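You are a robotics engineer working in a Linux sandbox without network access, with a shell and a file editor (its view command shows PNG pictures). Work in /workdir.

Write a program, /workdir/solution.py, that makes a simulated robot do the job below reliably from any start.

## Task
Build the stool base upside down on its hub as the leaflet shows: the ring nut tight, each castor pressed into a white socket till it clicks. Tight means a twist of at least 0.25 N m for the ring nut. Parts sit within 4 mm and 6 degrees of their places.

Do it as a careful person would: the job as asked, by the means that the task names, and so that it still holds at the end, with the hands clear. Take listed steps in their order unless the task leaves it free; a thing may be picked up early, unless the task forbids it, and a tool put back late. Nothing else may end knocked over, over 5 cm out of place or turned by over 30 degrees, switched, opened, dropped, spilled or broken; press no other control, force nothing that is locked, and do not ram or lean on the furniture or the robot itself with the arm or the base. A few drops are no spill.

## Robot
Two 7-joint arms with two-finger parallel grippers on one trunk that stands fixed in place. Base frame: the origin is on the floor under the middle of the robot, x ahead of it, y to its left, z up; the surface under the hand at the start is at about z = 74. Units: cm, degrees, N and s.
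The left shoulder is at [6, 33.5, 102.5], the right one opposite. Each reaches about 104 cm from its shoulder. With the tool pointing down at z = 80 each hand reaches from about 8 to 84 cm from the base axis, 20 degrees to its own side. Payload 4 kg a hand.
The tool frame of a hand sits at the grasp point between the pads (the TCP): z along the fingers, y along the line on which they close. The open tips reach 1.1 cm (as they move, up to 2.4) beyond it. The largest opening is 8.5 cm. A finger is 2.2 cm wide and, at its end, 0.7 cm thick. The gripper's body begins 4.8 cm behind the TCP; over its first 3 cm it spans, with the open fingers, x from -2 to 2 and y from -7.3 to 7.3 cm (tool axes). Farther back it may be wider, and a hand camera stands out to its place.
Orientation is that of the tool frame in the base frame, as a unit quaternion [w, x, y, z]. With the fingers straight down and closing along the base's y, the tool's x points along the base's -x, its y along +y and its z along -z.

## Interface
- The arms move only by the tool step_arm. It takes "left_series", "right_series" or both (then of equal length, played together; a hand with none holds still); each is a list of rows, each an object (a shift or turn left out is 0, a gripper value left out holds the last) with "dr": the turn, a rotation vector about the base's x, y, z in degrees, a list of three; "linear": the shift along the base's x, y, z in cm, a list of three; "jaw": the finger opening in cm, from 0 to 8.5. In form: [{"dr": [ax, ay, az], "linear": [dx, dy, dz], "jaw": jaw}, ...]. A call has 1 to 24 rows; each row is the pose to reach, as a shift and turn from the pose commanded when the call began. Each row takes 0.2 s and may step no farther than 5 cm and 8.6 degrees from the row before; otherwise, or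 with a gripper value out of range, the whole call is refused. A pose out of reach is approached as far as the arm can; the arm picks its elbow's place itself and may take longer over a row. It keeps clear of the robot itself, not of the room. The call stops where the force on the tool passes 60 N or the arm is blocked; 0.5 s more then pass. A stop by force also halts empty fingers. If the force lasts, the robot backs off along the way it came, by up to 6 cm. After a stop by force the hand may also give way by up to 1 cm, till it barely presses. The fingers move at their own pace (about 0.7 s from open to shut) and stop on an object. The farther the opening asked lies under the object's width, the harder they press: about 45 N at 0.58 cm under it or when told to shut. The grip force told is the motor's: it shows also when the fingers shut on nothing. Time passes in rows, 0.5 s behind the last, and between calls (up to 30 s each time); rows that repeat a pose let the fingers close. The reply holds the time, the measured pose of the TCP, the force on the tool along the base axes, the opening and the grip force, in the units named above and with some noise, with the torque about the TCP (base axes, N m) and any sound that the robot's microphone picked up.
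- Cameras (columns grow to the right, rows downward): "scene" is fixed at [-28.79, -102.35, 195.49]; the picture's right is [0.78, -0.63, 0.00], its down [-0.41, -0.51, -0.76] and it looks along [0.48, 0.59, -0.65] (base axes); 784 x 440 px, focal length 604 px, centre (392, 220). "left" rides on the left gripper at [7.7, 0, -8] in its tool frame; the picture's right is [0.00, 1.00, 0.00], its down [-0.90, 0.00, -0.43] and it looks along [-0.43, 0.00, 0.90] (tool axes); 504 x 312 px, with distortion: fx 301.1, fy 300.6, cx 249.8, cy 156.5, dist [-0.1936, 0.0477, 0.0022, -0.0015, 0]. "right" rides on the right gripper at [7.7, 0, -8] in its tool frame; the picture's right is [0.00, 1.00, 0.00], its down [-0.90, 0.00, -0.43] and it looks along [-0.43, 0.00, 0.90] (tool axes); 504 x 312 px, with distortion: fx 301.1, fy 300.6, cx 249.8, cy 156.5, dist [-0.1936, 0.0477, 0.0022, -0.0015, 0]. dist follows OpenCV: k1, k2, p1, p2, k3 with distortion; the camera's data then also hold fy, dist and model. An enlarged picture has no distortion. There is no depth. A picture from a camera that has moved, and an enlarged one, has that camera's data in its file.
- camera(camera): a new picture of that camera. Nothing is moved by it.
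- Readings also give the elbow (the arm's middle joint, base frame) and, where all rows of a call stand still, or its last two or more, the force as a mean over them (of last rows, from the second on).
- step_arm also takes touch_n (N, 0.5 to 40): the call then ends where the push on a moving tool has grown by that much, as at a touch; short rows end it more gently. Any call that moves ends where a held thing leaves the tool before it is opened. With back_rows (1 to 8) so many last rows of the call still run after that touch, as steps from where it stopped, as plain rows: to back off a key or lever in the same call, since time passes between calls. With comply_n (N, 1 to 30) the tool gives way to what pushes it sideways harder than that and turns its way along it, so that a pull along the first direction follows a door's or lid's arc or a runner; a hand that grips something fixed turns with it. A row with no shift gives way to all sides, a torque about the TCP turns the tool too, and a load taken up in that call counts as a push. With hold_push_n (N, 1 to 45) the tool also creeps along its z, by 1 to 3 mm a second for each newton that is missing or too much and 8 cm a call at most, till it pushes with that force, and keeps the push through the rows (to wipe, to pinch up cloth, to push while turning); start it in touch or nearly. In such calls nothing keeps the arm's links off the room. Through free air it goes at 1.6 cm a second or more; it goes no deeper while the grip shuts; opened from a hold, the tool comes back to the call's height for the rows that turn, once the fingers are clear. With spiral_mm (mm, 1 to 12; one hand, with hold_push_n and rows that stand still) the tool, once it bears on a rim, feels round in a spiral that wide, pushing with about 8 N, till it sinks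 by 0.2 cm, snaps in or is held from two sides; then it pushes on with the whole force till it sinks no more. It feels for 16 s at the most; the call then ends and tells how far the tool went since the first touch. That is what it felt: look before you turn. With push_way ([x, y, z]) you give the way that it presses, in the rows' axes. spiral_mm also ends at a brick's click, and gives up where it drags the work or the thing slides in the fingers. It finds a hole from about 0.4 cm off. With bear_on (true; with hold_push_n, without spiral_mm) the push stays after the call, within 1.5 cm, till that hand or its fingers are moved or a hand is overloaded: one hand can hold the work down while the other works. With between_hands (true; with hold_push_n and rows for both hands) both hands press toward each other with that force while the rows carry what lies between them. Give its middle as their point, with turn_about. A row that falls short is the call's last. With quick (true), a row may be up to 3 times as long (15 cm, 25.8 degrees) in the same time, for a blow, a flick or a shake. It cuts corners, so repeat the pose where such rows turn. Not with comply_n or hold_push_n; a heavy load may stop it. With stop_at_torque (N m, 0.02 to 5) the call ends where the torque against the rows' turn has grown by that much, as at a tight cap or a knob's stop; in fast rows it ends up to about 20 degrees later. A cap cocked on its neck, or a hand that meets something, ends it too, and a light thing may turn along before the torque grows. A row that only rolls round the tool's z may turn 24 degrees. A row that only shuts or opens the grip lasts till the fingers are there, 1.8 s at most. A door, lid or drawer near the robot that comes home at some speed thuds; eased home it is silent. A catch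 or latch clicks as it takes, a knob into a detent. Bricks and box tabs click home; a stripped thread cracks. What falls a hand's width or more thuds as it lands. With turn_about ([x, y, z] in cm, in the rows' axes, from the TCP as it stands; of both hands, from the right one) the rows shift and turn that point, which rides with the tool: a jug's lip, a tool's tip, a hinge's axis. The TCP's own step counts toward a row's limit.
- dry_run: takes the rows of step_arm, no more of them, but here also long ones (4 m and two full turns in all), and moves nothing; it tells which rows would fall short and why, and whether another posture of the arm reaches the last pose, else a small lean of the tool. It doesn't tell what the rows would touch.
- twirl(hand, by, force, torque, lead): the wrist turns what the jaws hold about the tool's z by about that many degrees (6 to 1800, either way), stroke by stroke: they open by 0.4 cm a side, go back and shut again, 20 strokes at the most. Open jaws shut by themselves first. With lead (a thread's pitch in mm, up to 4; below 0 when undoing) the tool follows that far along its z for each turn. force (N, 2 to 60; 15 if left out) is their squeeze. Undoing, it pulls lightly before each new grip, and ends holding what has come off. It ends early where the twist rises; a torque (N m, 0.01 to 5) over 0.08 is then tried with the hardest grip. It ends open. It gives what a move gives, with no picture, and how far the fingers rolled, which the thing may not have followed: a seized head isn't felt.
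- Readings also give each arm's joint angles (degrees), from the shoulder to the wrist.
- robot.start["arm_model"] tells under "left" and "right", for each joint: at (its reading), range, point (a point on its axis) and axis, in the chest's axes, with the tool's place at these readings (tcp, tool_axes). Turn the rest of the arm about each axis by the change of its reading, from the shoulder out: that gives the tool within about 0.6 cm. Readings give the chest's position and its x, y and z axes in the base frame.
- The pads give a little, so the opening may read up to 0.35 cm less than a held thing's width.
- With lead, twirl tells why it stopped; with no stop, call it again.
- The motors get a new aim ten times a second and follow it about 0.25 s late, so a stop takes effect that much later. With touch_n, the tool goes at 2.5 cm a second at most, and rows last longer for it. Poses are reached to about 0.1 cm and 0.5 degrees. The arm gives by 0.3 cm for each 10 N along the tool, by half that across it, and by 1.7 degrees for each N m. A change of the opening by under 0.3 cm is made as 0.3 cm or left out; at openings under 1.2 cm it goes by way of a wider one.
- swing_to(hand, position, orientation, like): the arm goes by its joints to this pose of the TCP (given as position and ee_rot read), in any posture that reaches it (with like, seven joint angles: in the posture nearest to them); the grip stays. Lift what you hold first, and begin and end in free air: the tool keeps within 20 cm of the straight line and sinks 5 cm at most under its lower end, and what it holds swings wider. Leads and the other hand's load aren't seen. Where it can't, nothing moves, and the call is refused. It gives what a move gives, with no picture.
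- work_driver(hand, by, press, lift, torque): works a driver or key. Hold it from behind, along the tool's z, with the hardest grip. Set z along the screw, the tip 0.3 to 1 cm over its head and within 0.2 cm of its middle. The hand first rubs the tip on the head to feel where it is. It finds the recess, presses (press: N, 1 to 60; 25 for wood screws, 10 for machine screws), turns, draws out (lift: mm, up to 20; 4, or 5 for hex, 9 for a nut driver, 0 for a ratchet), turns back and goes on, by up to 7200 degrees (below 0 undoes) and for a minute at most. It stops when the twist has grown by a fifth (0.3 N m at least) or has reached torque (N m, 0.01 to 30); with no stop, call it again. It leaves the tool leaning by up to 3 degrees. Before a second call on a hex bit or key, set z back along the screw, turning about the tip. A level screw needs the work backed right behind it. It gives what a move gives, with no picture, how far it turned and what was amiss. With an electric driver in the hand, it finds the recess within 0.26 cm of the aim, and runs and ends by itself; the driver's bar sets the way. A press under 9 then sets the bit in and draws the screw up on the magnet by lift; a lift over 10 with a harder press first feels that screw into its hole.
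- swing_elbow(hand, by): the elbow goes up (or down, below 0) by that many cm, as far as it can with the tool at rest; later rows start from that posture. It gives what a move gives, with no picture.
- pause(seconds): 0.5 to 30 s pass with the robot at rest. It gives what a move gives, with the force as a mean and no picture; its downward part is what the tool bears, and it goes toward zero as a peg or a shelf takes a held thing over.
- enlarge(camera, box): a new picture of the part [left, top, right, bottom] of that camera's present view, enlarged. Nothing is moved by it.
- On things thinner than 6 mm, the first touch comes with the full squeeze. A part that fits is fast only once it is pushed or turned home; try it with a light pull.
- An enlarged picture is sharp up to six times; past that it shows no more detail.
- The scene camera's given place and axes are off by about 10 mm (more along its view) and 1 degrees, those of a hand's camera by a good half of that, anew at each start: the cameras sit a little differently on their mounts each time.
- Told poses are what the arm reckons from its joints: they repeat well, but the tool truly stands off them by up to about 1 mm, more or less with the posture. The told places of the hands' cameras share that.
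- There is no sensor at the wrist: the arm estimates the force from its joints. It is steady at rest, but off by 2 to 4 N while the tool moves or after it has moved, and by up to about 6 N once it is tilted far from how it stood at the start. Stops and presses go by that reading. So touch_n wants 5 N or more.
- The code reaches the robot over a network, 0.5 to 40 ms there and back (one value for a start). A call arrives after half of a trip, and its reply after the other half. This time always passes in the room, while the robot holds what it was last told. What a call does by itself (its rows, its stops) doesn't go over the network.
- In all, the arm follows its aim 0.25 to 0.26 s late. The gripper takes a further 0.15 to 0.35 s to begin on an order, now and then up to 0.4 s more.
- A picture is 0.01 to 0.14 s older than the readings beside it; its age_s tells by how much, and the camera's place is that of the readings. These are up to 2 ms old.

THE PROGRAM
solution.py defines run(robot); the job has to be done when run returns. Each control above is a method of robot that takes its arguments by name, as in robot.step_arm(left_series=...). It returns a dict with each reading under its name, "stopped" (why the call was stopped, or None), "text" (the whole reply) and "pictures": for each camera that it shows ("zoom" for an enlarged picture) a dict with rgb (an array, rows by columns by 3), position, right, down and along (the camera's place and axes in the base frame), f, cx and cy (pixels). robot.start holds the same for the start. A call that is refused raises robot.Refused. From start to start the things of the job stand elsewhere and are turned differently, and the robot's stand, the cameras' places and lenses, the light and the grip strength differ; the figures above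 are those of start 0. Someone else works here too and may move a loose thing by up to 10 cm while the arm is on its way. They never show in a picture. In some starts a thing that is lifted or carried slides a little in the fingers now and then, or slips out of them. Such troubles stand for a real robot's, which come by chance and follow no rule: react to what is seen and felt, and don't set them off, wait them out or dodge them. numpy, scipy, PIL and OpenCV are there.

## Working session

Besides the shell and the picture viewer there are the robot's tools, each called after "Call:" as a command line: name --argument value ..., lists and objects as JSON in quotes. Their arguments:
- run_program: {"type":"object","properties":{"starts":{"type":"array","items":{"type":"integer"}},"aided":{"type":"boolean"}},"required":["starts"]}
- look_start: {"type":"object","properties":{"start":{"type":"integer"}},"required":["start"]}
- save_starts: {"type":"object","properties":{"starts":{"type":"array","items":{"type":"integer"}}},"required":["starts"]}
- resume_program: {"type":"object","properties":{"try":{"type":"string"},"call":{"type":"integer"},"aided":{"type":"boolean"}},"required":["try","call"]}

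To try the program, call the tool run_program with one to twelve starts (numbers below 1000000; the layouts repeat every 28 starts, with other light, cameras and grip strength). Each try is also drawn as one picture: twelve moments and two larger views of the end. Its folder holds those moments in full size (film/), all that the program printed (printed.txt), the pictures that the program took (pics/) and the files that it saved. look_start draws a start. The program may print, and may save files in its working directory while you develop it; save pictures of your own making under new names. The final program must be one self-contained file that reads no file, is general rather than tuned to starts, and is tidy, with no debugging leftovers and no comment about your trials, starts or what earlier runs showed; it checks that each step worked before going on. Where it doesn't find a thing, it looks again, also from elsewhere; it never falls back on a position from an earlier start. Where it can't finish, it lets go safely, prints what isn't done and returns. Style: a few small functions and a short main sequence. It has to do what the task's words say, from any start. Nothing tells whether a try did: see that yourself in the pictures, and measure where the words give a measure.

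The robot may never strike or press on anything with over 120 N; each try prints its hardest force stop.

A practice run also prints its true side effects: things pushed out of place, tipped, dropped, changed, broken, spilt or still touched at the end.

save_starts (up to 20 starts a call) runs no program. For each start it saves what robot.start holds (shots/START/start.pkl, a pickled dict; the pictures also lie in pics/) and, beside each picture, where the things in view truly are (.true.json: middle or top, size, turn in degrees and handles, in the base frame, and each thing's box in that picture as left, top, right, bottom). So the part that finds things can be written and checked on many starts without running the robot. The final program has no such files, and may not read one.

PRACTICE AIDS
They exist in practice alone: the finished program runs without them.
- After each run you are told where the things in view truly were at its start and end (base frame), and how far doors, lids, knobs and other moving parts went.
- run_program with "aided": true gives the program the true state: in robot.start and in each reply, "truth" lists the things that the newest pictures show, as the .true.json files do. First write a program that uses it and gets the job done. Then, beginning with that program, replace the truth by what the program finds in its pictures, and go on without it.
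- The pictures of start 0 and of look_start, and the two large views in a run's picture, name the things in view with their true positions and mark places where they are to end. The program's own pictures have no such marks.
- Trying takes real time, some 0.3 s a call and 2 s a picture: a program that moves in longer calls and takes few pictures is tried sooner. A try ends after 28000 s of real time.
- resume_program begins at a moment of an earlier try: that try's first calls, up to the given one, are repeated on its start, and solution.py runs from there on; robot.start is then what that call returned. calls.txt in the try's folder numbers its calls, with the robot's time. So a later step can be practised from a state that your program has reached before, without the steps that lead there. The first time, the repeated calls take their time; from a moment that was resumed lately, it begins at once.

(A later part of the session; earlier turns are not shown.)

```bash
cd /workdir; cat src/30_arm.py src/35_kinds.py src/40_view.py
```

```text
# ---------------------------------------------------------------- arm kinematics

SHOULDER, UPPER, FORE, HAND = np.array([6, 33, 102.5]), 42.08, 31.44, 30.95
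JOINT_RANGE = np.array([175, 126, 175, 145, 175, 117, 175])
DOWN = np.diag([-1.0, 1, -1, 1])        # fingers down, camera on the robot's side
LENS = np.array([[0, -0.9024, -0.431, 7.7], [1, 0, 0, 0], [0, -0.431, 0.9024, -8], [0, 0, 0, 1]])
LENS_TILT = 25.5


def tool_pose(at, heading=0.0, lean=0.0):
    """The fingers at a place, leaning from the vertical toward a heading; the camera is on the other side."""
    return pose(at) @ spin(Z, heading) @ spin(Y, -np.asarray(lean)) @ DOWN


def postures(side, T, swivels=(0, -20, 20, -45, 45)):
    """For tool poses (n, 4, 4): joint angles (n, k, 7) and how far each posture is from a limit, in degrees."""
    tx, tz = T[:, None, :3, 0], T[:, None, :3, 2]
    to_wrist = T[:, None, :3, 3] - HAND * tz - SHOULDER * (1, side, 1)
    far, way = norm(to_wrist, axis=-1, keepdims=True), unit(to_wrist)
    along = (UPPER ** 2 - FORE ** 2 + far ** 2) / (2 * far)
    up, swivel = unit(Z - way[..., 2:] * way), np.radians(swivels)[:, None]
    out = np.cos(swivel) * up + np.sin(swivel) * np.cross(way, up)
    elbow = along * way + np.sqrt(np.maximum(UPPER ** 2 - along ** 2, 0.1)) * out
    links = [np.broadcast_to(Z, elbow.shape), unit(elbow), unit(to_wrist - elbow), np.broadcast_to(tz, elbow.shape)]
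    hinges = [Y] + [unit(np.cross(a, b)) for a, b in zip(links, links[1:])] + [np.cross(tx, tz)]
    q = []
    for i, link in enumerate(links):
        roll = np.arctan2(np.sum(np.cross(hinges[i], hinges[i + 1]) * link, -1), np.sum(hinges[i] * hinges[i + 1], -1))
        q += [np.degrees(roll) * side * (-1 if i == 0 else 1)] + [angle(link, after) for after in links[i + 1:i + 2]]
    q = np.stack(q, -1)
    slack = np.minimum((JOINT_RANGE - abs(q)).min(-1), 5 * (UPPER + FORE - far[..., 0]))
    return q, np.minimum(slack, 90 - q[..., 1])


def forward(model, q):
    """The tool's poses, in the chest's frame, at joint angles (n, 7)."""
    T = np.eye(4)
    for at, point, axis, angles in zip(model["at"], model["point"], model["axis"], q.T):
        T = T @ pose(point) @ spin(np.array(axis), angles - at) @ pose(-np.array(point))
    return T @ frame(model["tcp"], model["tool_axes"])


# ---------------------------------------------------------------- the kinds of parts

def resting(shape, tilts, yaw_step):
    """A shape in each tilt at every yaw, with its middle over the origin and its lowest point on it."""
    turns = (spin(Z, np.arange(0, 360, yaw_step))[:, None] @ np.array(tilts)).reshape(-1, 4, 4)
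    shifts = -put(turns, shape.middle)
    shifts[:, 2] = -put(turns, shape.edges[::3, :3])[..., 2].min(1)
    return pose(shifts) @ turns


Grip = namedtuple("Grip", "pose width cost exact")      # the tool's pose is in the part's frame


def grips(at, width, bite, headings, leans, cost=0.0, per_lean=0.0, exact=True, turn=(0, 0, 0)):
    """Grips across a point of a part, with the finger tips a bite beyond it; only exact ones do for fitting it."""
    return [Grip(pose(at, turn) @ tool_pose((0, 0, 0), heading, lean) @ pose((bite - tip_reach(width)) * Z),
                 width, cost + per_lean * abs(lean), exact) for heading in headings for lean in leans]


def leg_grips():
    for x, z, width, cost in ((3.8, -0.9, 3.0, 0), (6.3, -0.5, 2.9, 0.5), (9.5, 0.1, 2.65, 2)):
        for heading in (0, 180):
            yield from grips((x, 0, z), width, 1.3, [heading], LEANS, cost + heading / 360, 0.02)
        for skew in (-22, -12, 12, 22):
            yield from grips((x, 0, z), width + 0.3, 1.1, [0, 180], [-25, -10, 10], abs(skew) / 4, 0, False, skew * X)


def castor_grips():
    all_round = range(-180, 180, 8)
    yield from grips(WHEEL, 4.3, 1.3, [0, 180], all_round)
    yield from grips(WHEEL, 4.3, 0.6, [0, 180], all_round, 1.5)
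    yield from grips(WHEEL, 4.3, -0.5, [0, 180], all_round[::2], 3, exact=False)
    yield from grips(WHEEL, 4.0, 1.6, [90, 270], range(-120, 121, 15), 3)
    for side, roll in product((-1, 1), range(0, 180, 15)):
        yield from grips(WHEEL + 1.7 * side * Y, 4.0, 0.6, [90, 270], all_round[::3], 5, 0, False, roll * Y)


def socket_grips():
    yield from grips((0, 0, 0.2), 2.3, 0.55, ROUND, LEANS, 0, 0.02)
    yield from grips((0, 0, 0.2), 2.3, 0.3, ROUND, [-50, -35, 35, 50], 2.5)
    yield from grips((0, 0, -1.2), 1.6, 0.35, ROUND, [-135, -110, 110, 135], 4, exact=False)


class Kind:
    """A kind of part: its colour against the board's, how it may lie or be put down, and how it may be gripped."""

    def __init__(self, name, count, shape, tolerance, colour, rests, stands, grips, rise=1.6, tilt=3, yaw=5):
        self.name, self.count, self.shape, self.tolerance = name, count, shape, tolerance
        self.colour, self.rise, self.trust = colour, rise, (0.3, 0.3, 0.12, tilt, tilt, yaw)
        self.grips = [grip for grip in grips if shape.distance(put(grip.pose, hand_points(grip.width + PLAY))).min() > 0.05]
        rests = [resting(shape, *rest) for rest in rests]
        self.turns, self.rests = np.vstack(rests), np.repeat(range(len(rests)), [len(rest) for rest in rests])
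        self.stands = np.vstack([resting(shape, [tilt], 30) for tilt, _ in stands])
        self.stand_costs = np.repeat([cost for _, cost in stands], 12)


def dark(light, warmth, redness):
    return (light < -0.4) & (warmth < -0.15) & (redness > -0.45)


def white(light, warmth, redness):
    return (light > -0.05) & (warmth < -0.17)


def bright(light, warmth, redness):
    return light > -0.5


def red(light, warmth, redness):
    return redness > 0.45


ROUND, LEANS = range(0, 360, 20), range(-45, 46, 15)
LEG = Kind("leg", 5, leg_shape(), 0.5, dark,
           rests=[(spin(Y, [0, 9, 16]), 9), (spin(X, [90, -90]), 9), ([spin(X, 180) @ spin(Y, 8)], 9)],
           stands=[(spin(Y, 11), 0)],
           grips=leg_grips())
PLATE = Kind("plate", 1, plate_shape(), 0.35, bright,
             rests=[(spin(X, [0]), 360), (spin(X, [15]), 60), (spin(X, [170]), 60)],
             stands=[(pose(), 0)],
             grips=grips((0, 0, 0.75), 5.66, 0.35, ROUND, [0]) + grips((0, 0, 0.9), 5.66, 0.25, ROUND, [-15, 15], 2))
NUT = Kind("ring nut", 1, nut_shape(), 0.3, red,
           rests=[(spin(Z, [0, 15, 30, 45]), 360), (spin(X, [20, 45, 90]), 30)],
           stands=[(pose(), 0)],
           grips=grips((0, 0, 0.15), 6.25, 0.55, range(0, 360, 30), [-25, -12, 0, 12, 25], 0, 0.1))
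SOCKET = Kind("socket", 5, socket_shape(), 0.17, white, tilt=1.5,
              rests=[(spin(X, [0]), 360), (spin(X, [180]), 360), (spin(X, [79]), 20)],
              stands=[(pose(), 0), (spin(X, 79), 6)],
              grips=socket_grips())
CASTOR = Kind("castor", 5, Shape(*sum(castor_solids(), []), grain=0.5, middle=WHEEL), 0.3, dark, rise=2.8,
              rests=[(spin(Y, [-95, 0, 180]), 20), (spin(X, [90, 60, 30, -30]) @ spin(Y, -95), 30)],
              stands=[(spin(Y, -95), 0), (spin(Y, 62), 1), (spin(X, 90), 3), (spin(X, -90), 3), (spin(Y, -130), 5), (spin(Y, 100), 5)],
              grips=castor_grips())
KINDS = (PLATE, NUT, LEG, CASTOR, SOCKET)


# ---------------------------------------------------------------- pictures

MARGIN = 32         # pixels of padding round the tables of a view


class View:
    """What a hand's camera shows, joined from enlarged pictures, with the fingers masked."""

    def __init__(self, hand, tiles):
        self.hand, self.tool, self.gap = hand, hand.pose, hand.gap
        self.screens = [(fingers(round(self.gap, 1)), self.tool)]
        self.told = frame(tiles[0]["position"], [tiles[0][key] for key in ("right", "down", "along")])
        self.f = tiles[0]["f"]
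        corners = np.array([(np.array([(0, 0), t["rgb"].shape[1::-1]]) - (t["cx"], t["cy"])) * self.f / t["f"] for t in tiles])
        self.centre = -corners[:, 0].min(0) - 0.5
        self.size = np.round(corners[:, 1].max(0) - corners[:, 0].min(0)).astype(int)
        rgb, shown = np.zeros((*self.size[::-1], 3), np.float32), np.zeros(self.size[::-1], bool)
        for tile in tiles:
            scale = self.f / tile["f"]
            warp = np.c_[scale * np.eye(2), self.centre - scale * (np.array([tile["cx"], tile["cy"]]) - 0.5)]
            part = cv2.warpAffine(np.dstack([tile["rgb"], np.ones(tile["rgb"].shape[:2])]).astype(np.float32), warp, self.size)
            new, part = part[..., 3] > 0.99, part[..., :3]
            both = shown & new & (part.min(2) > 15)
            rgb[new] = part[new] * (np.median(rgb[both] / part[both]) if both.any() else 1)
            shown |= new
        self.image = cv2.GaussianBlur(np.sqrt(rgb * 255), (0, 0), 1)
        self.shown = cv2.erode(shown.astype(np.uint8), np.ones((9, 9)), borderValue=0)
        self.clear, self.tables = self.shown.copy(), {}
        for piece in finger_corners(self.gap):
            outline = cv2.convexHull(self.pixels(put(inv(self.camera) @ self.tool, piece)).astype(np.int32))
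            cv2.fillConvexPoly(self.clear, outline, 0)
            cv2.polylines(self.clear, [outline], True, 0, int(self.f / 50))

    @property
    def camera(self):
        return self.told @ self.hand.mount

    def pixels(self, seen):
        """The pixels of points in the camera's frame."""
        return seen[..., :2] / np.maximum(seen[..., 2:], 1) * self.f + self.centre

    def sample(self, picture, points):
        """What a map of the view holds at these points of the room, and which of them are in clear sight."""
        u, v = np.clip(self.pixels(put(inv(self.camera), points)), 0, self.size - 1).astype(int).T
        return picture[v, u], self.clear[v, u] > 0

    def table(self, level):
        """Maps, at 1 / 2**level size, of the evidence in per cent for an edge in each of eight directions."""
        if level not in self.tables:
            image, fine = self.image, max(level - 2, 0)
            for _ in range(fine):
                image = cv2.pyrDown(image)
            gx, gy = (cv2.Sobel(image, -1, *k) / 8 for k in ((1, 0), (0, 1)))
            xx, yy, xy = (gx * gx).sum(2), (gy * gy).sum(2), (gx * gy).sum(2)
            way, strength = np.arctan2(2 * xy, xx - yy) / 2, (xx + yy) / (xx + yy + 40)
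            step = 2 ** (level - fine)
            edges = np.array([cv2.GaussianBlur(cv2.dilate(strength * np.cos(way - k * np.pi / 8) ** 8, np.ones((step + 1,) * 2))
                                               [::step, ::step], (0, 0), 0.7) for k in range(8)])
            evidence = (edges - edges.mean(0) - 0.04) * self.clear[::2 ** level, ::2 ** level]
            self.tables[level] = np.pad(np.int8(np.round(100 * evidence)), ((0, 0), (MARGIN, MARGIN), (MARGIN, MARGIN)))
        return self.tables[level]

    def lookup(self, seen, ways, tolerance):
        """The table for a tolerance in cm, its scale, and where in it edges at these places of the camera's frame fall."""
        level = int(np.clip(np.round(np.log2(tolerance * self.f / norm(seen[0].mean(0)))), 1, 5))
        table = self.table(level)
        u, v = np.moveaxis(self.pixels(seen) / 2 ** level + MARGIN + 0.5, -1, 0).astype(int)
        return table, 2 ** level, np.ravel_multi_index((ways, v, u), table.shape, mode="clip")

    def nearest_edges(self, at, across, reach):
        """From each pixel, how far along its line the likeliest edge is, and how clear that is."""
        steps = np.arange(-reach - 2, reach + 3)
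        line = at[:, None] + across[:, None] * steps[:, None]
        profile = sum(cv2.remap(self.image, *np.float32(line + aside * across[:, None, ::-1] * (1, -1)).transpose(2, 0, 1),
                                cv2.INTER_LINEAR, borderMode=cv2.BORDER_REPLICATE) for aside in (-1.5, 0, 1.5))
        slope = norm(profile[:, 2:] - profile[:, :-2], axis=2) / 6
        a, b, c = slope[:, :-2], slope[:, 1:-1], slope[:, 2:]
        off = steps[2:-2] + np.clip((a - c) / np.minimum(2 * (a - 2 * b + c), -1e-6), -0.5, 0.5)
        strength = np.where((b >= a) & (b >= c) & (b > 1.5), b / (b + 5), 0)
        best = np.arange(len(at)), (strength * np.exp(-(off / (0.7 * reach)) ** 2)).argmax(1)
        return off[best], strength[best]


# ---------------------------------------------------------------- finding things

@lru_cache(None)
def template(shape, sight):
    """Evenly spread samples (place, direction, length) of the outline that is seen from one side."""
    spacing = shape.radius / 25
    seen = shape.outline(shape.middle + 30 * SIGHTS[sight], spacing)
    picked = np.append(seen, 0)[np.linspace(0, len(seen) - 1, 96).astype(int)]
    return np.float32(np.c_[shape.edges[picked, :6], np.full(96, shape.edges[seen, 12].clip(spacing).sum() / 96)])


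def directions(along, seen):
    """Which of the eight directions in the picture edges have that run along these ways at these places of a camera's frame."""
    across = np.cross(along, seen)
    return np.round(np.arctan2(across[..., 1], across[..., 0]) * (8 / np.pi)).astype(int) % 8


def lookups(shape, poses, view, tolerance, stride=1):
    """A view's table at this tolerance, its scale, where in it the samples of each pose fall, and their weight."""
    M = inv(view.camera) @ poses
    middle, turn = put(M, shape.middle), M[:, :3, :3].transpose(0, 2, 1)
    sights, which = np.unique((-np.einsum("nij,nj->ni", turn, middle) @ SIGHTS.T).argmax(1), return_inverse=True)
    samples = np.array([template(shape, sight)[::stride] for sight in sights])[which]
    seen = put(M, samples[..., :3])
    return *view.lookup(seen, directions(samples[..., 3:6] @ turn, seen), tolerance), samples[:, 0, 6] * stride


def rate(shape, poses, views, tolerance):
    """The evidence for each pose in the views."""
    found = [lookups(shape, poses, view, tolerance) for view in views]
    return sum(table.take(index).sum(1) * weight for table, _, index, weight in found)


def scan(shape, turns, places, views, tolerance):
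    """The evidence for each of the turns at each place."""
    evidence = np.zeros((len(places), len(turns)), np.float32)
    cell = min(norm(view.camera[:3, 3] - places.mean(0)) for view in views) / 6
    cells = np.unique((places - places.min(0)) // cell, axis=0, return_inverse=True)[1].ravel()
    for k in range(cells.max() + 1):
        group = np.flatnonzero(cells == k)
        middle = places[group].mean(0)
        for view in views:
            pixels = view.pixels(put(inv(view.camera), np.vstack([middle, places[group]])))
            if (abs(pixels[0] / view.size - 0.5) < 0.6).all():
                table, scale, index, weight = lookups(shape, pose(middle) @ turns, view, tolerance, 2)
                shifts = np.round((pixels[1:] - pixels[0]) / scale).astype(int) @ (1, table.shape[2])
                shifts, which = np.unique(shifts, return_inverse=True)
                evidence[group] += np.array([table.take(index + shift, mode="clip").sum(1) * weight for shift in shifts])[which]
    return evidence


def settle(shape, poses, views, tolerance, plausible=lambda poses: 1):
    """The best pose that a random search finds round the given ones."""
    for size in tolerance * np.geomspace(1.3, 0.4, 5):
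        poses = poses[np.argsort(-rate(shape, poses, views, size) * plausible(poses))[:8]]
        steps = random.normal(size=(2, 240, 3)) * random.uniform(0.2, 1, (2, 240, 1)) * size
        steps[:, :8] = 0
        poses = poses[np.arange(240) % len(poses)] @ pose(shape.middle) @ pose(steps[0], steps[1] * 110 / shape.radius) @ pose(-shape.middle)
    return poses[np.argmax(rate(shape, poses, views, 0.4 * tolerance) * plausible(poses))]


def in_line(view, point, radius, things):
    """Those of the things that may hide a ball round a point."""
    eye = view.camera[:3, 3]
    middles = np.reshape([put(T, shape.middle) for shape, T in things], (-1, 3)) - eye
    along = np.clip(middles @ unit(point - eye), 0, norm(point - eye))
    return [thing for thing, off in zip(things, norm(middles - np.outer(along, unit(point - eye)), axis=1)) if off < radius + thing[0].radius]


def visible_edges(shape, T, view, others, spacing=None):
    """The samples of a shape's edges that are in the picture and hidden by nothing known."""
    eye = view.camera[:3, 3]
    local_eye = put(inv(T), eye)
    edges = shape.edges[shape.outline(local_eye, spacing or max(3 * norm(local_eye - shape.middle) / view.f, shape.radius / 45))]
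    u, v = np.clip(view.pixels(put(inv(view.camera) @ T, edges[:, :3])), 0, view.size - 1).astype(int).T
    edges = edges[view.shown[v, u] > 0]
    for other, place in [] if others is None else in_line(view, put(T, shape.middle), shape.radius, [*view.screens, *others]):
        edges = edges[~other.hides(put(inv(place) @ T, edges[:, :3]), put(inv(place), eye), 0.05)]
    return edges


def fit(shape, T, views, others=(), reach=0.25, trust=(1, 1, 1, 10, 10, 10), axes=np.eye(4)):
    """Draw a pose onto the edges of the views; also gives the share of its outline that lies on edges.

    The trust tells how far off it may be, in cm and degrees, along and about the given axes."""
    prior, axes = T, np.kron(np.eye(2), axes[:3, :3])
    stiffness = axes @ np.diag(1 / np.square(trust)) @ axes.T
    for turn, span in enumerate(reach * 0.7 ** np.arange(7)):
        if turn % 4 == 0:
            samples = [(view, edges) for view in views if len(edges := visible_edges(shape, T, view, others)) > 5]
        middle = put(T, shape.middle)
        H, g = stiffness.copy(), stiffness @ np.r_[put(prior, shape.middle) - middle, turn_between(T, prior)]
        hits = []
        for view, edges in samples:
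            M = inv(view.camera) @ T
            seen = put(M, edges[:, :3])
            across, pixel = unit(np.cross(edges[:, 3:6] @ M[:3, :3].T, seen)[:, :2]), seen[:, 2] / view.f
            steps = max(3, int(span / pixel.mean()))
            off, strength = view.nearest_edges(view.pixels(seen), across, steps)
            normal = np.c_[across, -np.sum(across * seen[:, :2], 1) / seen[:, 2]] @ view.camera[:3, :3].T
            J = np.c_[normal, np.radians(np.cross(put(T, edges[:, :3]) - middle, normal))]
            weight = strength / (1 + (off / (0.3 * steps)) ** 2) ** 2 / (pixel + 0.04) ** 2
            H, g = H + J.T @ (J * weight[:, None]), g + J.T @ (weight * off * pixel)
            hits += list((abs(off) < np.maximum(1.3, 0.04 / pixel)) & (strength > 0.3))
        step = np.linalg.solve(H, g)
        T = pose(step[:3]) @ turned_about(T, middle, step[3:])
    return T, float(sum(hits)) / (len(hits) + 5)


def best(fits):
    return max(fits, key=lambda found: found[1])


def track(shape, T, views, others, trust, axes=np.eye(4)):
    """Like fit, but first searches at random all round the pose, two or three times as far as it is trusted."""
    trust, middle, guides = np.array(trust, float), put(T, shape.middle), []
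    for view in views:
        if len(edges := visible_edges(shape, T, view, others)) > 5:
            edges, M = edges[::len(edges) // 100 + 1], inv(view.camera) @ T
            guides.append((view, edges[:, :3], directions(edges[:, 3:6] @ M[:3, :3].T, put(M, edges[:, :3]))))
    steps, spread = np.zeros((1, 6)), max(*trust[:3], *np.radians(trust[3:]) * shape.radius / 2)
    for size in np.geomspace(1.3, 0.07 / spread, 6):
        steps = np.vstack([steps, steps[np.arange(700) % len(steps)] + random.normal(size=(700, 6)) * size])
        poses = pose(middle) @ pose((steps * trust)[:, :3] @ axes[:3, :3].T, (steps * trust)[:, 3:] @ axes[:3, :3].T) @ pose(-middle) @ T
        evidence = -0.6 * len(guides) * np.sum(steps ** 2, 1)
        for view, points, ways in guides:
            table, _, index = view.lookup(put(inv(view.camera) @ poses, points), ways, 0.55 * size * spread)
            evidence += table.take(index).mean(1)
        order = np.argsort(-evidence)[:30]
        steps = steps[order]
    return best(fit(shape, start, views, others, reach, trust, axes) for start, reach in ((poses[order[0]], 0.12), (T, 0.3)))


def lattice(low, high, step):
    return np.stack(np.meshgrid(*[np.arange(a, b + 1e-6, step) for a, b in zip(low, high)]), -1).reshape(-1, 3)


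def pads_seen(view):
    """The middle of the finger pads in a view's camera frame, or None where they don't stand out."""
    pads = Shape(*map(hull, finger_corners(view.gap)[::4]))
    fits = [fit(pads, view.tool @ pose(shift * Z), [view], None, 0.2, (1, 1, 1, 0.3, 0.3, 0.3)) for shift in (-0.3, 0, 0.3)]
    T, support = best(fits)
    return put(inv(view.camera), T[:3, 3]) if support > 0.7 else None


def calibrate(hub, sightings):
    """Set the cameras' mounts so that the sightings (view, pose) of the hub and of the pads agree; gives the hub's pose."""
    hands = list({view.hand: None for view, _ in sightings})
    hubs, pads = [(view, inv(view.camera) @ T) for view, T in sightings], []

    def unpack(x):
        return hub @ pose(x[:3], (0, 0, x[3])), dict(zip(hands, (pose(m[:3], m[3:]) for m in x[4:].reshape(-1, 6))))

    def errors(x):
        (true_hub, mounts), rows = unpack(x), [x[4:] / 0.6]
        for view, seen in hubs:
            T = view.told @ mounts[view.hand] @ seen
            rows += [(T - true_hub)[:3, 3] / 0.06, turn_between(true_hub, T) / 0.25]
        return np.concatenate(rows + [(put(view.told @ mounts[view.hand], seen) - view.tool[:3, 3]) / 0.05 for view, seen in pads])
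    for first in (True, False):
        hub, mounts = unpack(least_squares(errors, np.zeros(4 + 6 * len(hands)), loss="soft_l1").x)
        for hand in hands:
            hand.mount = mounts[hand]
        pads = [(view, seen) for view, _ in hubs if first and (seen := pads_seen(view)) is not None]
    return hub
```

```bash
cd /workdir; cat src/45_find.py src/50_hand.py
```

```text
def about(point, turns):
    return pose(point) @ turns @ pose(-np.asarray(point))


def clearance(points, things, limit=3.0):
    """The distance, up to a limit, from each point to the nearest of the things (shape, pose)."""
    flat = points.reshape(-1, 3)
    gaps, low, high = np.full(len(flat), limit), flat.min(0), flat.max(0)
    for shape, T in things:
        middle = put(T, shape.middle)
        if norm(middle - np.clip(middle, low, high)) < shape.radius + limit:
            local = put(inv(T), flat)
            near = np.flatnonzero(((local > shape.low - limit) & (local < shape.high + limit)).all(1))
            gaps[near] = np.minimum(gaps[near], shape.distance(local[near]))
    return gaps.reshape(points.shape[:-1])


def plausible(shape, poses, things):
    """A factor that is 1 for poses that rest on the things, and less for those that reach into them or float."""
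    gap = clearance(put(poses, shape.skin[::1 if len(poses) == 1 else 4]), things, 1).min(1)
    gap = np.minimum(gap, clearance(put(poses, shape.corners), things, 1).min(1))
    return np.clip(np.minimum(1.3 + 1.5 * gap, 1.15 - 0.4 * gap), 0.01, 1)


STEM_LINE = np.outer(np.linspace(-1.7, -0.2, 6), Z)
STEM_TURNS = about(WHEEL, spin(X, [0, 180])[:, None] @ spin(Y, np.arange(0, 360, 3)))


def gleam(poses, views):
    """How much of a thin bright streak the views show along the stem of a castor in each pose."""
    total, points = 0, put(poses, STEM_LINE).reshape(-1, 3)
    for view in views:
        eye = view.camera[:3, 3]
        size = int(0.45 * view.f / norm(eye - points.mean(0)))
        dot = cv2.getStructuringElement(cv2.MORPH_ELLIPSE, (2 * size + 1,) * 2)
        streaks = cv2.morphologyEx(view.image.mean(2), cv2.MORPH_TOPHAT, dot)
        bright, clear = view.sample(cv2.blur(np.minimum(streaks, 40), (size + 1,) * 2), points)
        way = unit(eye - points)[:, None] * np.arange(0.5, 7, 0.3)[:, None]
        local = put(inv(poses[0]), (points[:, None] + way).reshape(-1, 3)).reshape(way.shape) - WHEEL
        hidden = ((np.hypot(local[..., 0], local[..., 2]) < 2.1) & (abs(local[..., 1]) < 2.2)).any(1)
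        total = total + ((bright - 3) * (clear & ~hidden)).reshape(len(poses), -1).mean(1)
    return total / len(views)


def stem_guesses(T, views, things, hub):
    """A castor, either way round, turned about its axle till its stem is in a hole of the rails or where the views show it."""
    for poses in T @ STEM_TURNS:
        to_hole = norm(put(poses, -2.1 * Z)[:, None] - put(hub, RAIL_HOLES), axis=-1).min(1)
        gap = clearance(put(poses, STEM_LINE), things, 2).min(1)
        likely = (gleam(poses, views) + 3) * np.interp(gap, (0.05, 0.3, 0.5, 0.8), (0, 1, 1, 0.7))
        yield poses[to_hole.argmin() if to_hole.min() < 0.55 else likely.argmax()]


def stem_evidence(poses, views, things):
    """For a castor in each pose, how many cm of the outline of its stem the views show, less those they belie."""
    evidence = np.zeros(len(poses))
    for view in views:
        others = in_line(view, put(poses[0], WHEEL), 5, things) + [(WHEELS, poses[0])]
        for i, T in enumerate(poses):
            if len(edges := visible_edges(STEM, T, view, others, 0.15)):
                M = inv(view.camera) @ T
                seen = put(M, edges[:, :3])
                table, _, index = view.lookup(seen[None], directions(edges[:, 3:6] @ M[:3, :3].T, seen), 0.12)
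                evidence[i] += 0.15 * (table.take(index) / 100 - 0.12).sum()
    return evidence


def with_stem(T, views, things, trust):
    """A castor turned about its axle, or end for end, so that its stem is where close views show it; and whether they do."""
    poses = (T @ STEM_TURNS).reshape(-1, 4, 4)
    evidence = stem_evidence(poses, views, things) - 5 * (clearance(put(poses, STEM_LINE), things, 1).min(1) < 0.2)
    likeliest = evidence.argmax()
    if evidence[likeliest] > max(evidence[0], 0.1) + 0.15:
        return fit(CASTOR.shape, poses[likeliest], views, things, 0.12, trust)[0], evidence[likeliest] > 0.3
    return T, evidence[0] > 0.15


def upright(kind, T):
    """A socket that seems to stand nearly upright does so quite."""
    if kind is SOCKET and abs(T[2, 2]) > 0.9:
        return turned_about(T, put(T, kind.shape.middle), np.degrees(np.cross(T[:3, 2], Z * np.sign(T[2, 2]))))
    return T


def polish(kind, poses, views, things, hub):
    """The best fit near the given poses, and its support."""
    shape, tolerance = kind.shape, kind.tolerance
    fits = [fit(shape, settle(shape, poses, views, tolerance), views, things, 0.6 * tolerance)]
    if kind is CASTOR and fits[0][1] > 0.35:
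        fits = [fit(shape, T, views, things, 0.12, (1, 1, 1, 2, 2, 2)) for T in stem_guesses(fits[0][0], views, things, hub)]
    return best((T, support * plausible(shape, T[None], things)[0]) for T, support in fits)


def coloured(kind, points, views, hub):
    """Which of the points have the kind's colour close by in most views."""
    votes, voters = np.zeros(len(points)), np.zeros(len(points))
    for view in views:
        board, clear = view.sample(view.image, put(hub, lattice((-18, -43, BOARD), (21, 43, BOARD), 1)))
        r, g, b = 2 * np.log((view.image + 1) / np.percentile(board[clear], 60, axis=0)).T if clear.sum() > 40 else [None] * 3
        if r is not None:
            size = int(1.3 * kind.shape.radius.clip(0, 3.5) * view.f / norm(view.camera[:3, 3] - points, axis=1).min())
            match = kind.colour((r + g + b) / 3, r - b, r - g).T
            match, clear = view.sample(cv2.blur(np.float32(match), (size, size)), points)
            votes, voters = votes + (match > 0.08) * clear, voters + clear
    return votes > 0.6 * voters


def search(kind, views, low, high, things, hub):
    """Yields the fits of a kind in a region, roughly the likeliest first; what the caller adds to the things is left out."""
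    shape = kind.shape
    places = lattice((*low[:2], hub[2, 3] + TABLE), high, 1.5 * kind.tolerance)
    middles = places + put(kind.turns[0], shape.middle)
    keep = np.flatnonzero(coloured(kind, middles, views, hub))
    keep = keep[clearance(middles[keep], things, shape.radius + 1) < shape.radius + 0.5] if len(keep) else keep
    if not len(keep):
        return
    places, middles, evidence = places[keep], middles[keep], scan(shape, kind.turns, places[keep], views, kind.tolerance)
    peaks = evidence.max(1)
    while True:
        peaks[clearance(middles, things, 1) < -0.2] = 0
        if peaks.max() <= 0:
            return
        near = np.flatnonzero(norm(places[:, :2] - places[peaks.argmax(), :2], axis=1) < 0.3 * shape.radius + 0.8)
        seeing = [view for view in views if (abs(view.pixels(put(inv(view.camera), middles[peaks.argmax()])) / view.size - 0.5) < 0.5).all()]
        poses, value = pose(places[near[evidence[near].argmax(0)]]) @ kind.turns, evidence[near].max(0)
        fits = []
        for rest in range(kind.rests.max() + 1):
            left = kind.rests == rest
            for _ in range(2):
                if left.any() and seeing and not any(support > 0.72 for _, support in fits):
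                    first = np.flatnonzero(left)[value[left].argmax()]
                    alike = left & (np.einsum("nij,ij->n", poses[:, :3, :3], poses[first, :3, :3]) > 2.5)
                    fits.append(polish(kind, poses[alike], seeing, things, hub))
                    left &= ~alike
        peaks[near] = 0
        fits = [found for found in fits if all(other is not shape or norm(put(T, shape.middle) - put(found[0], shape.middle)) > 1.3
                                               for other, T in things)]
        if fits:
            yield best(fits)


def hub_near(view, low, high, yaws):
    """The best fit of the hub in a region."""
    places, turns = lattice(low, high, 0.6), spin(Z, yaws)
    evidence, fits = scan(HUB, turns, places, [view], 0.45), []
    while len(fits) < 4 and evidence.max() > 0:
        order = np.argsort(-evidence.max(1))[:8]
        poses = pose(places[order]) @ turns[evidence[order].argmax(1)]
        fits.append(fit(HUB, settle(HUB, poses, [view], 0.35), [view]))
        evidence[norm(places - places[order[0]], axis=1) < 4] = 0
    return best(fits + [(None, 0)])


# ---------------------------------------------------------------- hands

class Trouble(Exception):
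    """A step didn't work out."""


TRAVEL_HEIGHT, HOVER = 99.0, 6.5


class Hand:
    def __init__(self, robot, name):
        self.robot, self.name, self.side = robot, name, 1 if name == "left" else -1
        self.shoulder = SHOULDER * (1, self.side, 1)
        self.mount, self.held, self.post = pose(), None, None
        self.read(robot.start)

    def read(self, reply):
        w, *turn = reply[self.name + "_ee_rot"]
        self.pose = pose(reply[self.name + "_position"], Rotation.from_quat([*turn, w]).as_rotvec(degrees=True))
        self.gap, self.joints = reply[self.name + "_finger_gap"], np.array(reply[self.name + "_joint angles"])
        self.force = np.array(reply[self.name + "_force"])
        return reply

    def call(self, control, **arguments):
        try:
            return self.read(getattr(self.robot, control)(**arguments))
        except self.robot.Refused as why:
            raise Trouble(str(why)) from None

    def step(self, rows, **options):
        return self.call("step_arm", **{self.name + "_series": rows}, **options)

    def jaw(self, opening):
        if abs(opening - self.gap) > 0.15:
            self.step([{"jaw": float(min(opening, 8.5))}])

    def move(self, T, pace=3.5, **options):
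        """Go straight to a pose, at so many cm a row; tells why the move was stopped, if it was."""
        for _ in range(6):
            shift, turn = T[:3, 3] - self.pose[:3, 3], turn_between(self.pose, T)
            count = int(max(norm(shift) / pace, norm(turn) / 7)) + 1
            rows = [{"linear": (shift * k / count).tolist(), "dr": (turn * k / count).tolist()} for k in range(1, min(count, 24) + 1)]
            stopped = self.step(rows, **options)["stopped"]
            if stopped or count <= 24:
                return stopped

    def reach(self, T, within=0.5, **options):
        """Go straight to a pose and make sure of being there."""
        for tries in range(4):
            off = norm(T[:3, 3] - self.pose[:3, 3]) + norm(turn_between(self.pose, T)) / 10
            if off < max(within, (0, 0.16, 0.25, 0.5)[tries]):
                return
            if stopped := self.move(T, **options):
                raise Trouble(f"the {self.name} hand was stopped: {stopped}")
        raise Trouble(f"the {self.name} hand fell short")

    def above(self, T):
        """Poses over the given ones at the height for swings, drawn in as far as the arm needs."""
        T = raised(T, np.maximum(TRAVEL_HEIGHT - T[..., 2, 3], 0))
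        wrist = put(T, -HAND * Z) - self.shoulder
        spare = np.sqrt(np.maximum((UPPER + FORE - 3) ** 2 - wrist[..., 2:] ** 2, 0)) - norm(wrist[..., :2], axis=-1, keepdims=True)
        return pose(unit(wrist * (1, 1, 0)) * np.clip(spare, -15, 0)) @ T

    def posture(self, T, sink=0.0):
        """For poses that the tool comes down to, and sinks under: the joint angles above them, and the slack on the way."""
        (q, slack), *lower = (postures(self.side, P) for P in (self.above(T), T, raised(T, -sink)))
        for lower_q, lower_slack in lower:
            slack = np.where(abs(lower_q - q).max(-1) < 70, np.minimum(slack, lower_slack), -99)
        chosen = np.arange(len(T)), (np.minimum(slack, 15) - (0, 2, 2, 5, 5)).argmax(1)
        return q[chosen], slack[chosen]

    def effort(self, T):
        """How awkward it is to work at these poses; infinite where it can't be done."""
        lean, slack = angle(T[..., :3, 2], -Z), np.zeros(T.shape[:-2])
        near = (lean < 62) & (norm(put(T, -HAND * Z) - self.shoulder, axis=-1) < UPPER + FORE - 1)
        if near.any():
            slack[near] = self.posture(raised(T[near], HOVER), HOVER)[1]
        return np.where(slack > 5, np.maximum(20 - slack, 0) / 6 + (lean / 45) ** 3, np.inf)

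    def points(self):
        """Points all over the hand and what it holds, in the tool's frame."""
        load = [put(self.held.in_hand, self.held.shape.skin)] if self.held else []
        return np.vstack([hand_points(self.gap), *load])

    def pose_at(self, joints):
        start = self.robot.start
        return frame(start["chest position"], start["chest axes"]) @ forward(start["arm_model"][self.name], joints)

    def swing(self, T, joints, splits=4):
        """Go to a pose by the joints, in shorter legs if the robot won't do it in one."""
        x, y, z, w = Rotation.from_matrix(T[:3, :3]).as_quat()
        try:
            reply = self.call("swing_to", hand=self.name, position=T[:3, 3].tolist(), orientation=[w, x, y, z], like=joints.tolist())
        except Trouble:
            if not splits:
                raise
            halfway = (self.joints + joints) / 2
            self.swing(self.pose_at(halfway[None])[0], halfway, splits - 1)
            return self.swing(T, joints, splits - 1)
        if reply["stopped"]:
            raise Trouble(f"the {self.name} arm's swing was stopped: {reply['stopped']}")

    def travel(self, T, things, sink=0.0):
        """Rise, swing over, with the arm drawn up halfway if the things are in the way, and come down to a pose."""
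        self.reach(self.above(self.pose), 1.5)
        joints, routes = self.posture(T[None], sink)[0][0], []
        for lift in (0, 12, 25, 40):
            halfway = (self.joints + joints) / 2 - lift * np.eye(7)[1]
            path = self.pose_at(np.vstack([np.linspace(self.joints, halfway, 9), np.linspace(halfway, joints, 9)])[1:-1])
            routes.append((min(clearance(put(path, self.points()), things).min(), 2.5) - lift / 50, lift, halfway))
        _, lift, halfway = max(routes, key=lambda route: route[0])
        if lift:
            self.swing(self.pose_at(halfway[None])[0], halfway)
        self.swing(self.above(T), joints)
        self.reach(T)

    def viewpoint(self, point, distance, heading, slant, things):
        """A pose from which the camera sees a point, as nearly as may be toward a heading and at a slant from the vertical."""
        aside, steeper = (a.ravel() for a in np.meshgrid(np.arange(-180, 180, 10), np.arange(-20, 21, 5)))
        T = tool_pose((0, 0, 0), heading + aside, slant + steeper - LENS_TILT)
        T = pose(point - put(T @ LENS, distance * Z)) @ T
        cost = 0.3 * abs(aside) + abs(steeper) + np.where(self.posture(T)[1] > 6, 0, np.inf)
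        for i in np.argsort(cost)[:np.isfinite(cost).sum()]:
            if clearance(put(T[i], self.points()), things).min() > 2.5:
                return T[i]
        raise Trouble(f"the {self.name} camera can't get a view")

    def look(self, point=None, radius=0.0):
        """The camera's whole view, or the ball round a point, as sharp as it can be had."""
        lens = self.robot.start["pictures"][self.name]
        size = np.array(lens["rgb"].shape[1::-1], float)
        centre = half = size / 2
        self.call("pause", seconds=0.5)
        if self.held and self.gap < 1:
            raise Trouble(f"the {self.held.kind.name} has slipped out")
        if point is not None:
            seen = put(inv(self.pose @ LENS @ self.mount), point)
            ray = np.clip(seen[:2] / max(seen[2], 1), -1, 1)
            pixel = ray * lens["f"] * (1 + np.polyval([lens["dist"][1], lens["dist"][0], 0], ray @ ray)) + (lens["cx"], lens["cy"])
            half = half * np.clip(radius * lens["f"] / norm(seen) / half[1], 1 / 6, 1)
            centre = np.clip(pixel, half, size - half)
        spans = [(-1, 0.05), (-0.05, 1)] if half[0] > size[0] / 8 else [(-1, 1)]
        boxes = [np.round(centre + half * np.transpose([across, down])).ravel().tolist() for down in spans for across in spans]
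        return View(self, [self.robot.enlarge(camera=self.name, box=box)["pictures"]["zoom"] for box in boxes])
```

```bash
cd /workdir; cat src/60_bench.py
```

```text
# ---------------------------------------------------------------- the bench and what lies on it

Thing = namedtuple("Thing", "shape pose")


class Part:
    def __init__(self, kind, T):
        self.kind, self.shape, self.pose = kind, kind.shape, T
        self.in_hand, self.fitted = None, False

    @property
    def middle(self):
        return put(self.pose, self.shape.middle)


Plan = namedtuple("Plan", "cost hand part grip goal")


class Bench:
    def __init__(self, robot):
        self.hands = [Hand(robot, "left"), Hand(robot, "right")]
        self.parts, self.fixed, self.bounds, self.hub = [], [], [], None

    def other(self, hand):
        return self.hands[hand is self.hands[0]]

    def loose(self, *kinds):
        return [part for part in self.parts if part.kind in (kinds or KINDS) and not part.fitted and part.in_hand is None]

    def fitted(self, kind):
        return [part for part in self.parts if part.kind is kind and part.fitted]

    def things(self, *but):
        """All that stands or lies on the bench, as (shape, pose)."""
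        return self.fixed + [(part.shape, part.pose) for part in self.parts if part not in but and part.in_hand is None]

    def obstacles(self, hand, *but):
        post = self.other(hand).post
        return self.things(*but) + self.bounds + ([] if post is None else [(ELBOW_ROOM, post)])

    def go(self, hand, T, sink=0.0):
        """Send the other hand to its post, and this one to a pose."""
        other = self.other(hand)
        if norm(other.pose - other.post) > 1:
            other.travel(other.post, self.things() + self.bounds)
            other.jaw(8.5)
        hand.travel(T, self.obstacles(hand), sink)

    def view(self, hand, point, distance, heading, slant):
        self.go(hand, hand.viewpoint(point, distance, heading, slant, self.obstacles(hand)))
        if hand.gap < 8 and not hand.held:
            hand.jaw(8.5)
        return hand.look()

    # ------------------------------------------------------------ looking

    def find_hub(self):
        for hand in self.hands:
            hand.post = tool_pose((38, 48 * hand.side, 112), 0, 10)
        for hand, x, y in ((0, 64, 3), (1, 64, -8), (0, 62, 20), (1, 62, -22)):
            view = self.view(self.hands[hand], np.array([x, y, SURFACE]), 44, 180, 5)
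            T, support = hub_near(view, (45, -35, SURFACE - TABLE - 0.9), (90, 35, SURFACE - TABLE + 1), np.arange(-36, 36, 8))
            if support > 0.55:
                return self.set_hub(pose(T[:3, 3], turn_between(pose(), T) * Z))
        raise Trouble("the hub wasn't found")

    def set_hub(self, hub):
        self.hub = hub
        self.fixed = [(shape, hub @ T) for shape, T in JIG] + [(HUB, hub)]
        self.bounds = [(shape, hub @ T) for shape, T in SURROUNDINGS]

    def calibrate(self):
        """Calibrate both cameras on the hub, and choose the posts from which they watch it."""
        at, sightings = self.hub[:3, 3], []
        for hand, (heading, slant) in product(self.hands, ((-200, 8), (-100, 22), (-25, 42))):
            view = self.view(hand, at, 28, heading * hand.side, slant)
            T, support = hub_near(view, at - 1.8, at + 1.9, turn_between(pose(), self.hub)[2:])
            sightings += [(view, T)] * (support > 0.55)
        self.set_hub(calibrate(self.hub, sightings))
        for hand in self.hands:
            hand.post = hand.viewpoint(at + 2 * Z, 57, -72 * hand.side, 56, self.bounds)

    def survey(self):
        """Find the hub and the parts."""
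        self.find_hub()
        self.calibrate()
        at = self.hub[:3, 3]
        views = [self.view(hand, at + (x, y * hand.side, -3), 42, heading * hand.side, slant) for hand in self.hands[::-1]
                 for x, y, heading, slant in ((-5, 32, -25, 30), (-2, 36, 70, 30), (-1, 42, 180, 5), (-1, 17, 180, 5))]
        for kind in KINDS:
            self.spot(kind, views, at + (-25, -62, 0), at + (24, 55, TABLE + kind.rise))

    def spot(self, kind, views, low, high):
        """Add the missing parts of a kind that the views show in a region."""
        def missing():
            return kind.count - sum(part.kind is kind for part in self.parts)
        things = self.things()
        for T, support in islice(search(kind, views, low, high, things, self.hub), 2 * missing() + 6 if missing() else 0):
            if support > 0.48:
                self.parts.append(Part(kind, upright(kind, T)))
                things.append((kind.shape, T))
            if not missing():
                return

    def look_for(self, kind, near):
        """Look afresh, round a place first and then farther and farther from it, till a further part of a kind is found."""
        spots = put(self.hub, lattice((-12, -48, BOARD), (12, 48, BOARD), 24))
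        count = len(self.loose(kind))
        for spot in [near * (1, 1, 0) + spots[0] * Z, *spots[np.argsort(norm(spots - near, axis=1))]]:
            hand = self.hands[int(spot[1] < self.hub[1, 3] / 2)]
            views = [self.view(hand, spot, 38, heading * hand.side, slant) for heading, slant in ((-30, 30), (60, 30), (180, 5))]
            for part in self.loose():
                if norm(part.middle - spot) < 15 and not self.inspect(part, views, 0.45):
                    self.parts.remove(part)
            for each in KINDS:
                self.spot(each, views, spot - (19, 19, 0), spot + (19, 19, 7.5))
            if len(self.loose(kind)) > count:
                return
        raise Trouble(f"no {kind.name} was found")

    def sight(self, hand, point, radius):
        """Close views of a point from the working hand, and from the other one at its post."""
        views = [hand.look(point, radius), self.other(hand).look(point, radius)]
        views[1].screens += [*views[0].screens, (WRIST, hand.pose)]
        return views

    def inspect(self, part, views, least=0.55):
        """Bring a part's pose up to date; tells whether the views show it there."""
        things = self.things(part)
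        T, support = track(part.shape, upright(part.kind, part.pose), views, things, part.kind.trust)
        if part.kind is CASTOR and not part.fitted and support > least:
            T, _ = with_stem(T, views, things, (0.1, 0.1, 0.1, 2, 2, 2))
        if support > least:
            part.pose = T
        return support > least

    def register(self, target, views, held):
        """Bring the target's pose up to date, unless it is the hub, and shift the views so that each shows it there."""
        things = [thing for thing in self.things() if thing[1] is not target.pose] + [held]
        if target.shape is not HUB:
            T, support = track(target.shape, target.pose, views, things, (0.35, 0.35, 0.07, 0.1, 0.1, 0.1))
            target.pose = T if support > 0.4 else target.pose
        for view in views:
            T, support = fit(target.shape, target.pose, [view], things, 0.25, (0.15, 0.15, 0.1, 0.1, 0.1, 0.1))
            if support > 0.4:
                view.told = pose((target.pose - T)[:3, 3]) @ view.told

    def in_fingers(self, hand, views):
        """Where the views show the held part, which may have slid or turned between the pads."""
        part, things, trust = hand.held, self.things(), np.array([0.35, 0.15, 0.35, 1.5, 5, 1.5])
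        T, pads = hand.pose @ part.in_hand, put(hand.pose, (tip_reach(hand.gap) - 0.6) * Z)
        fits = [track(part.shape, T, views, things, trust, hand.pose)]
        if fits[0][1] < 0.65:
            fits += [track(part.shape, turned_about(T, pads, turn * hand.pose[:3, 1]), views, things, trust * (2, 1, 2, 1, 1, 1), hand.pose)
                     for turn in (-40, -25, -12, 0, 12, 25, 40)]
        T, support = best(fits)
        if support < 0.5:
            raise Trouble(f"the {part.kind.name} can't be made out in the fingers")
        if part.kind is CASTOR:
            T, seen = with_stem(T, views, things, (0.1, 0.1, 0.1, 2, 2, 2))
            if not seen:
                raise Trouble("the castor's stem can't be made out")
        return T

    # ------------------------------------------------------------ planning

    def crowding(self, hand, part, T, grip):
        """The cost of the lack of room round a grip on a part at this pose, and on the way down to it."""
        T = T @ grip.pose
        way = np.array([T, raised(T, HOVER), (raised(T, HOVER) + hand.above(T)) / 2, hand.above(T)])
        points = np.vstack([put(T, hand_points(grip.width)), *put(way, hand_points(grip.width + PLAY))])
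        room = clearance(points, self.obstacles(hand, part), 1.5).min()
        return 0.6 / room - 0.4 if room > 0.08 else np.inf

    def picks(self, part, start, exact=True):
        """The ways (cost, hand, grip) to take hold of a part that lies at a pose."""
        grips = [grip for grip in part.kind.grips if grip.exact >= exact]
        poses, found = start @ np.array([grip.pose for grip in grips]), []
        for hand in self.hands:
            costs = hand.effort(poses) + 8 * poses[:, 2, 1] ** 2 + [grip.cost for grip in grips]
            tried = ((costs[i] + self.crowding(hand, part, start, grips[i]), hand, grips[i]) for i in np.argsort(costs)[:250] if costs[i] < 20)
            found += islice((pick for pick in tried if pick[0] < np.inf), 70)
        return found

    def plans(self, part, picks, goals, goal_costs=0):
        """Yields for each goal that a part can be brought to the easiest way to do so, the easiest goal first."""
        queue, met = [], set()
        for hand in self.hands:
            if own := [k for k, pick in enumerate(picks) if pick[1] is hand]:
                costs = hand.effort(goals @ np.array([picks[k][2].pose for k in own])[:, None]) + goal_costs
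                queue += [(picks[own[k]][0] + costs[k, g], own[k], g, False) for k, g in zip(*np.nonzero(costs < np.inf))]
        queue = sorted(queue)[:1500]
        while queue:
            cost, k, g, checked = heappop(queue)
            _, hand, grip = picks[k]
            if g not in met and not checked:
                heappush(queue, (cost + self.crowding(hand, part, goals[g], grip), k, g, True))
            elif g not in met and cost < np.inf:
                met.add(g)
                yield Plan(cost, hand, part, grip, goals[g])

    def plan(self, part, start, goals):
        return next(self.plans(part, self.picks(part, start), goals), None)

    def handiest(self, hand, goals, goal_costs=0):
        """The goal that the held part is most easily brought to as it is held."""
        pick = 0, hand, Grip(inv(hand.held.in_hand), hand.gap, 0, True)
        if plan := next(self.plans(hand.held, [pick], goals, goal_costs), None):
            return plan.goal
        raise Trouble(f"the {hand.held.kind.name} can't be brought to its place as it is held")

    def in_the_way(self, points, margin, *but):
        return [part for part in self.loose() if part not in but and clearance(points, [(part.shape, part.pose)]).min() < margin]

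    def free_places(self, part):
        """Poses, with their costs, in which a part can be put down on the board clear of all else and of the stool."""
        stands, stand_costs = part.kind.stands, part.kind.stand_costs
        if part.in_hand is not None:
            anyhow = resting(part.shape, [pose(turn=turn_between(pose(), DOWN @ part.in_hand))], 30)
            stands, stand_costs = np.vstack([stands, anyhow]), np.r_[stand_costs, np.full(len(anyhow), 20)]
        taken = self.things(part)[1:] + self.bounds + [(LEG.shape, seat) for seat in self.hub @ SEATS]
        spots, chosen, poses, costs = put(self.hub, lattice((-15, -39, BOARD), (12, 40, BOARD), 3)), [], [], []
        far = norm(spots - put(self.hub, (-14, 0, 0)), axis=1) + 6 * (9 - clearance(spots, taken, 9))
        for spot in spots[np.argsort(far)]:
            if len(chosen) < 5 and all(norm(spot - other) > 10 for other in chosen):
                points = put(pose(spot) @ stands, part.shape.skin[::3])
                inside = (abs(put(inv(self.hub), points)[..., :2] - (1.3, 0)) < (20, 44)).all((1, 2))
                if (free := inside & (clearance(points, taken).min(1) > 1.5)).any():
                    chosen.append(spot)
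                    poses.extend(pose(spot) @ stands[free])
                    costs.extend(stand_costs[free])
        return np.reshape(poses, (-1, 4, 4)), np.array(costs)

    # ------------------------------------------------------------ handling

    def grab(self, plan):
        """Pick a part up as planned, unless a close look shows that it lies otherwise."""
        _, hand, part, grip, _ = plan
        expected = part.pose
        self.go(hand, raised(part.pose @ grip.pose, HOVER), HOVER)
        hand.jaw(8.5)
        if not self.inspect(part, [hand.look(part.middle, part.shape.radius + 1)]):
            self.parts.remove(part)
            self.look_for(part.kind, part.middle)
            return False
        T = part.pose @ grip.pose
        if norm(turn_between(expected, part.pose)) > 12 or self.crowding(hand, part, part.pose, grip) == np.inf:
            return False
        hand.jaw(grip.width + PLAY)
        hand.reach(raised(T, 3.5), 0.15)
        hand.move(T, 0.5, touch_n=12)
        if norm((hand.pose - T)[:3, 3]) > 0.4:
            raise Trouble(f"the fingers met something over the {part.kind.name}")
        hand.jaw(0)
        if abs(hand.gap - grip.width) > (0.35 if grip.exact else 0.7):
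            hand.jaw(grip.width + PLAY)
            raise Trouble(f"the {part.kind.name} wasn't caught")
        hand.held, part.in_hand = part, inv(grip.pose)
        hand.reach(raised(T, HOVER), pace=1)
        return True

    def let_go(self, hand):
        part, hand.held = hand.held, None
        part.pose, part.in_hand = hand.pose @ part.in_hand, None
        hand.jaw(hand.gap + PLAY)

    def put_down(self, hand, goal):
        T = goal @ inv(hand.held.in_hand)
        self.go(hand, raised(T, 3), 3)
        hand.move(raised(T, -0.1), 0.3, touch_n=8)
        self.let_go(hand)
        hand.reach(raised(hand.pose, HOVER))

    def set_aside(self, part, goals=None):
        """Move a part to a free place, if it may be to one from which it is easily brought to one of the goals."""
        def total(plan):
            onward = goals is not None and self.plan(part, plan.goal, goals)
            return plan.cost + (onward.cost if onward else 30)
        plans = self.plans(part, self.picks(part, part.pose, False), *self.free_places(part))
        plan = min(islice(plans, 1 if goals is None else 24), key=total, default=None)
        if plan and self.grab(plan):
            self.put_down(plan.hand, plan.goal)
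        return plan

    def fetch(self, kind, goals):
        """Take up a part of a kind in a grip that suits one of the goals, moving things as needed."""
        for _ in range(8):
            if not self.loose(kind):
                self.look_for(kind, self.hub[:3, 3])
            parts, plans = self.loose(kind), []
            covers = {part: self.in_the_way(put(raised(part.pose, np.arange(1, 5)), part.shape.skin), 0, part) for part in parts}
            for part in parts:
                free = [goal for goal in goals if not self.in_the_way(put(goal, kind.shape.skin), 1, part)]
                if free and not covers[part] and (plan := self.plan(part, part.pose, np.array(free))):
                    plans.append(plan)
            if plans and self.grab(plan := min(plans, key=lambda plan: plan.cost)):
                return plan
            blockers = self.in_the_way(put(goals, kind.shape.skin), 1) + sum(covers.values(), [])
            neighbours = sorted(self.loose(), key=lambda other: norm(other.middle - parts[0].middle))[:4]
            if not plans and not any(self.set_aside(part, goals if part in parts else None) for part in blockers + parts + neighbours):
                break
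        raise Trouble(f"no {kind.name} could be picked up")

    def line_up(self, hand, target, seats, height):
        """Bring the held part to a height over one of its seats in the target's frame, going by both cameras; gives that seat."""
        part, seat = hand.held, None
        for _ in range(7):
            if fresh := seat is None:
                seat = inv(target.pose) @ self.handiest(hand, target.pose @ seats)
                self.go(hand, raised(target.pose @ seat @ inv(part.in_hand), height + 2.5), height + 2.5)
            expected, goal = hand.pose @ part.in_hand, target.pose @ seat
            views = self.sight(hand, (expected + goal)[:3, 3] / 2, min(part.shape.radius, 4.5) + 2 + 1.5 * fresh)
            self.register(target, views, (part.shape, expected))
            T = self.in_fingers(hand, views)
            part.in_hand = inv(hand.pose) @ T
            if norm(turn_between(expected, T)) > 12:
                seat = None
                continue
            if part.kind is not LEG:
                seat = seat @ spin(Z, turn_between(pose(), inv(goal) @ T)[2])
            goal = target.pose @ seat
            hand.reach(raised(goal @ inv(part.in_hand), height), 0.15)
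            if not fresh and norm((T - goal)[:2, 3]) + norm(turn_between(T, goal)) / 10 < 0.3:
                return goal
        raise Trouble(f"the {part.kind.name} couldn't be lined up")

    def recover(self):
        """After a trouble: lift the hands, put down what they still hold, and look for what they have lost."""
        for hand in self.hands:
            hand.call("pause", seconds=1)
            if part := hand.held:
                if hand.gap < 1:
                    self.let_go(hand)
                    self.parts.remove(part)
                    hand.move(raised(hand.pose, 3))
                    self.look_for(part.kind, part.middle)
                else:
                    hand.move(raised(hand.pose, HOVER), 0.5, touch_n=20)
                    self.put_down(hand, self.handiest(hand, *self.free_places(part)))
            elif hand.pose[2, 3] < TRAVEL_HEIGHT - HOVER:
                hand.move(raised(hand.pose, HOVER), 1)
```

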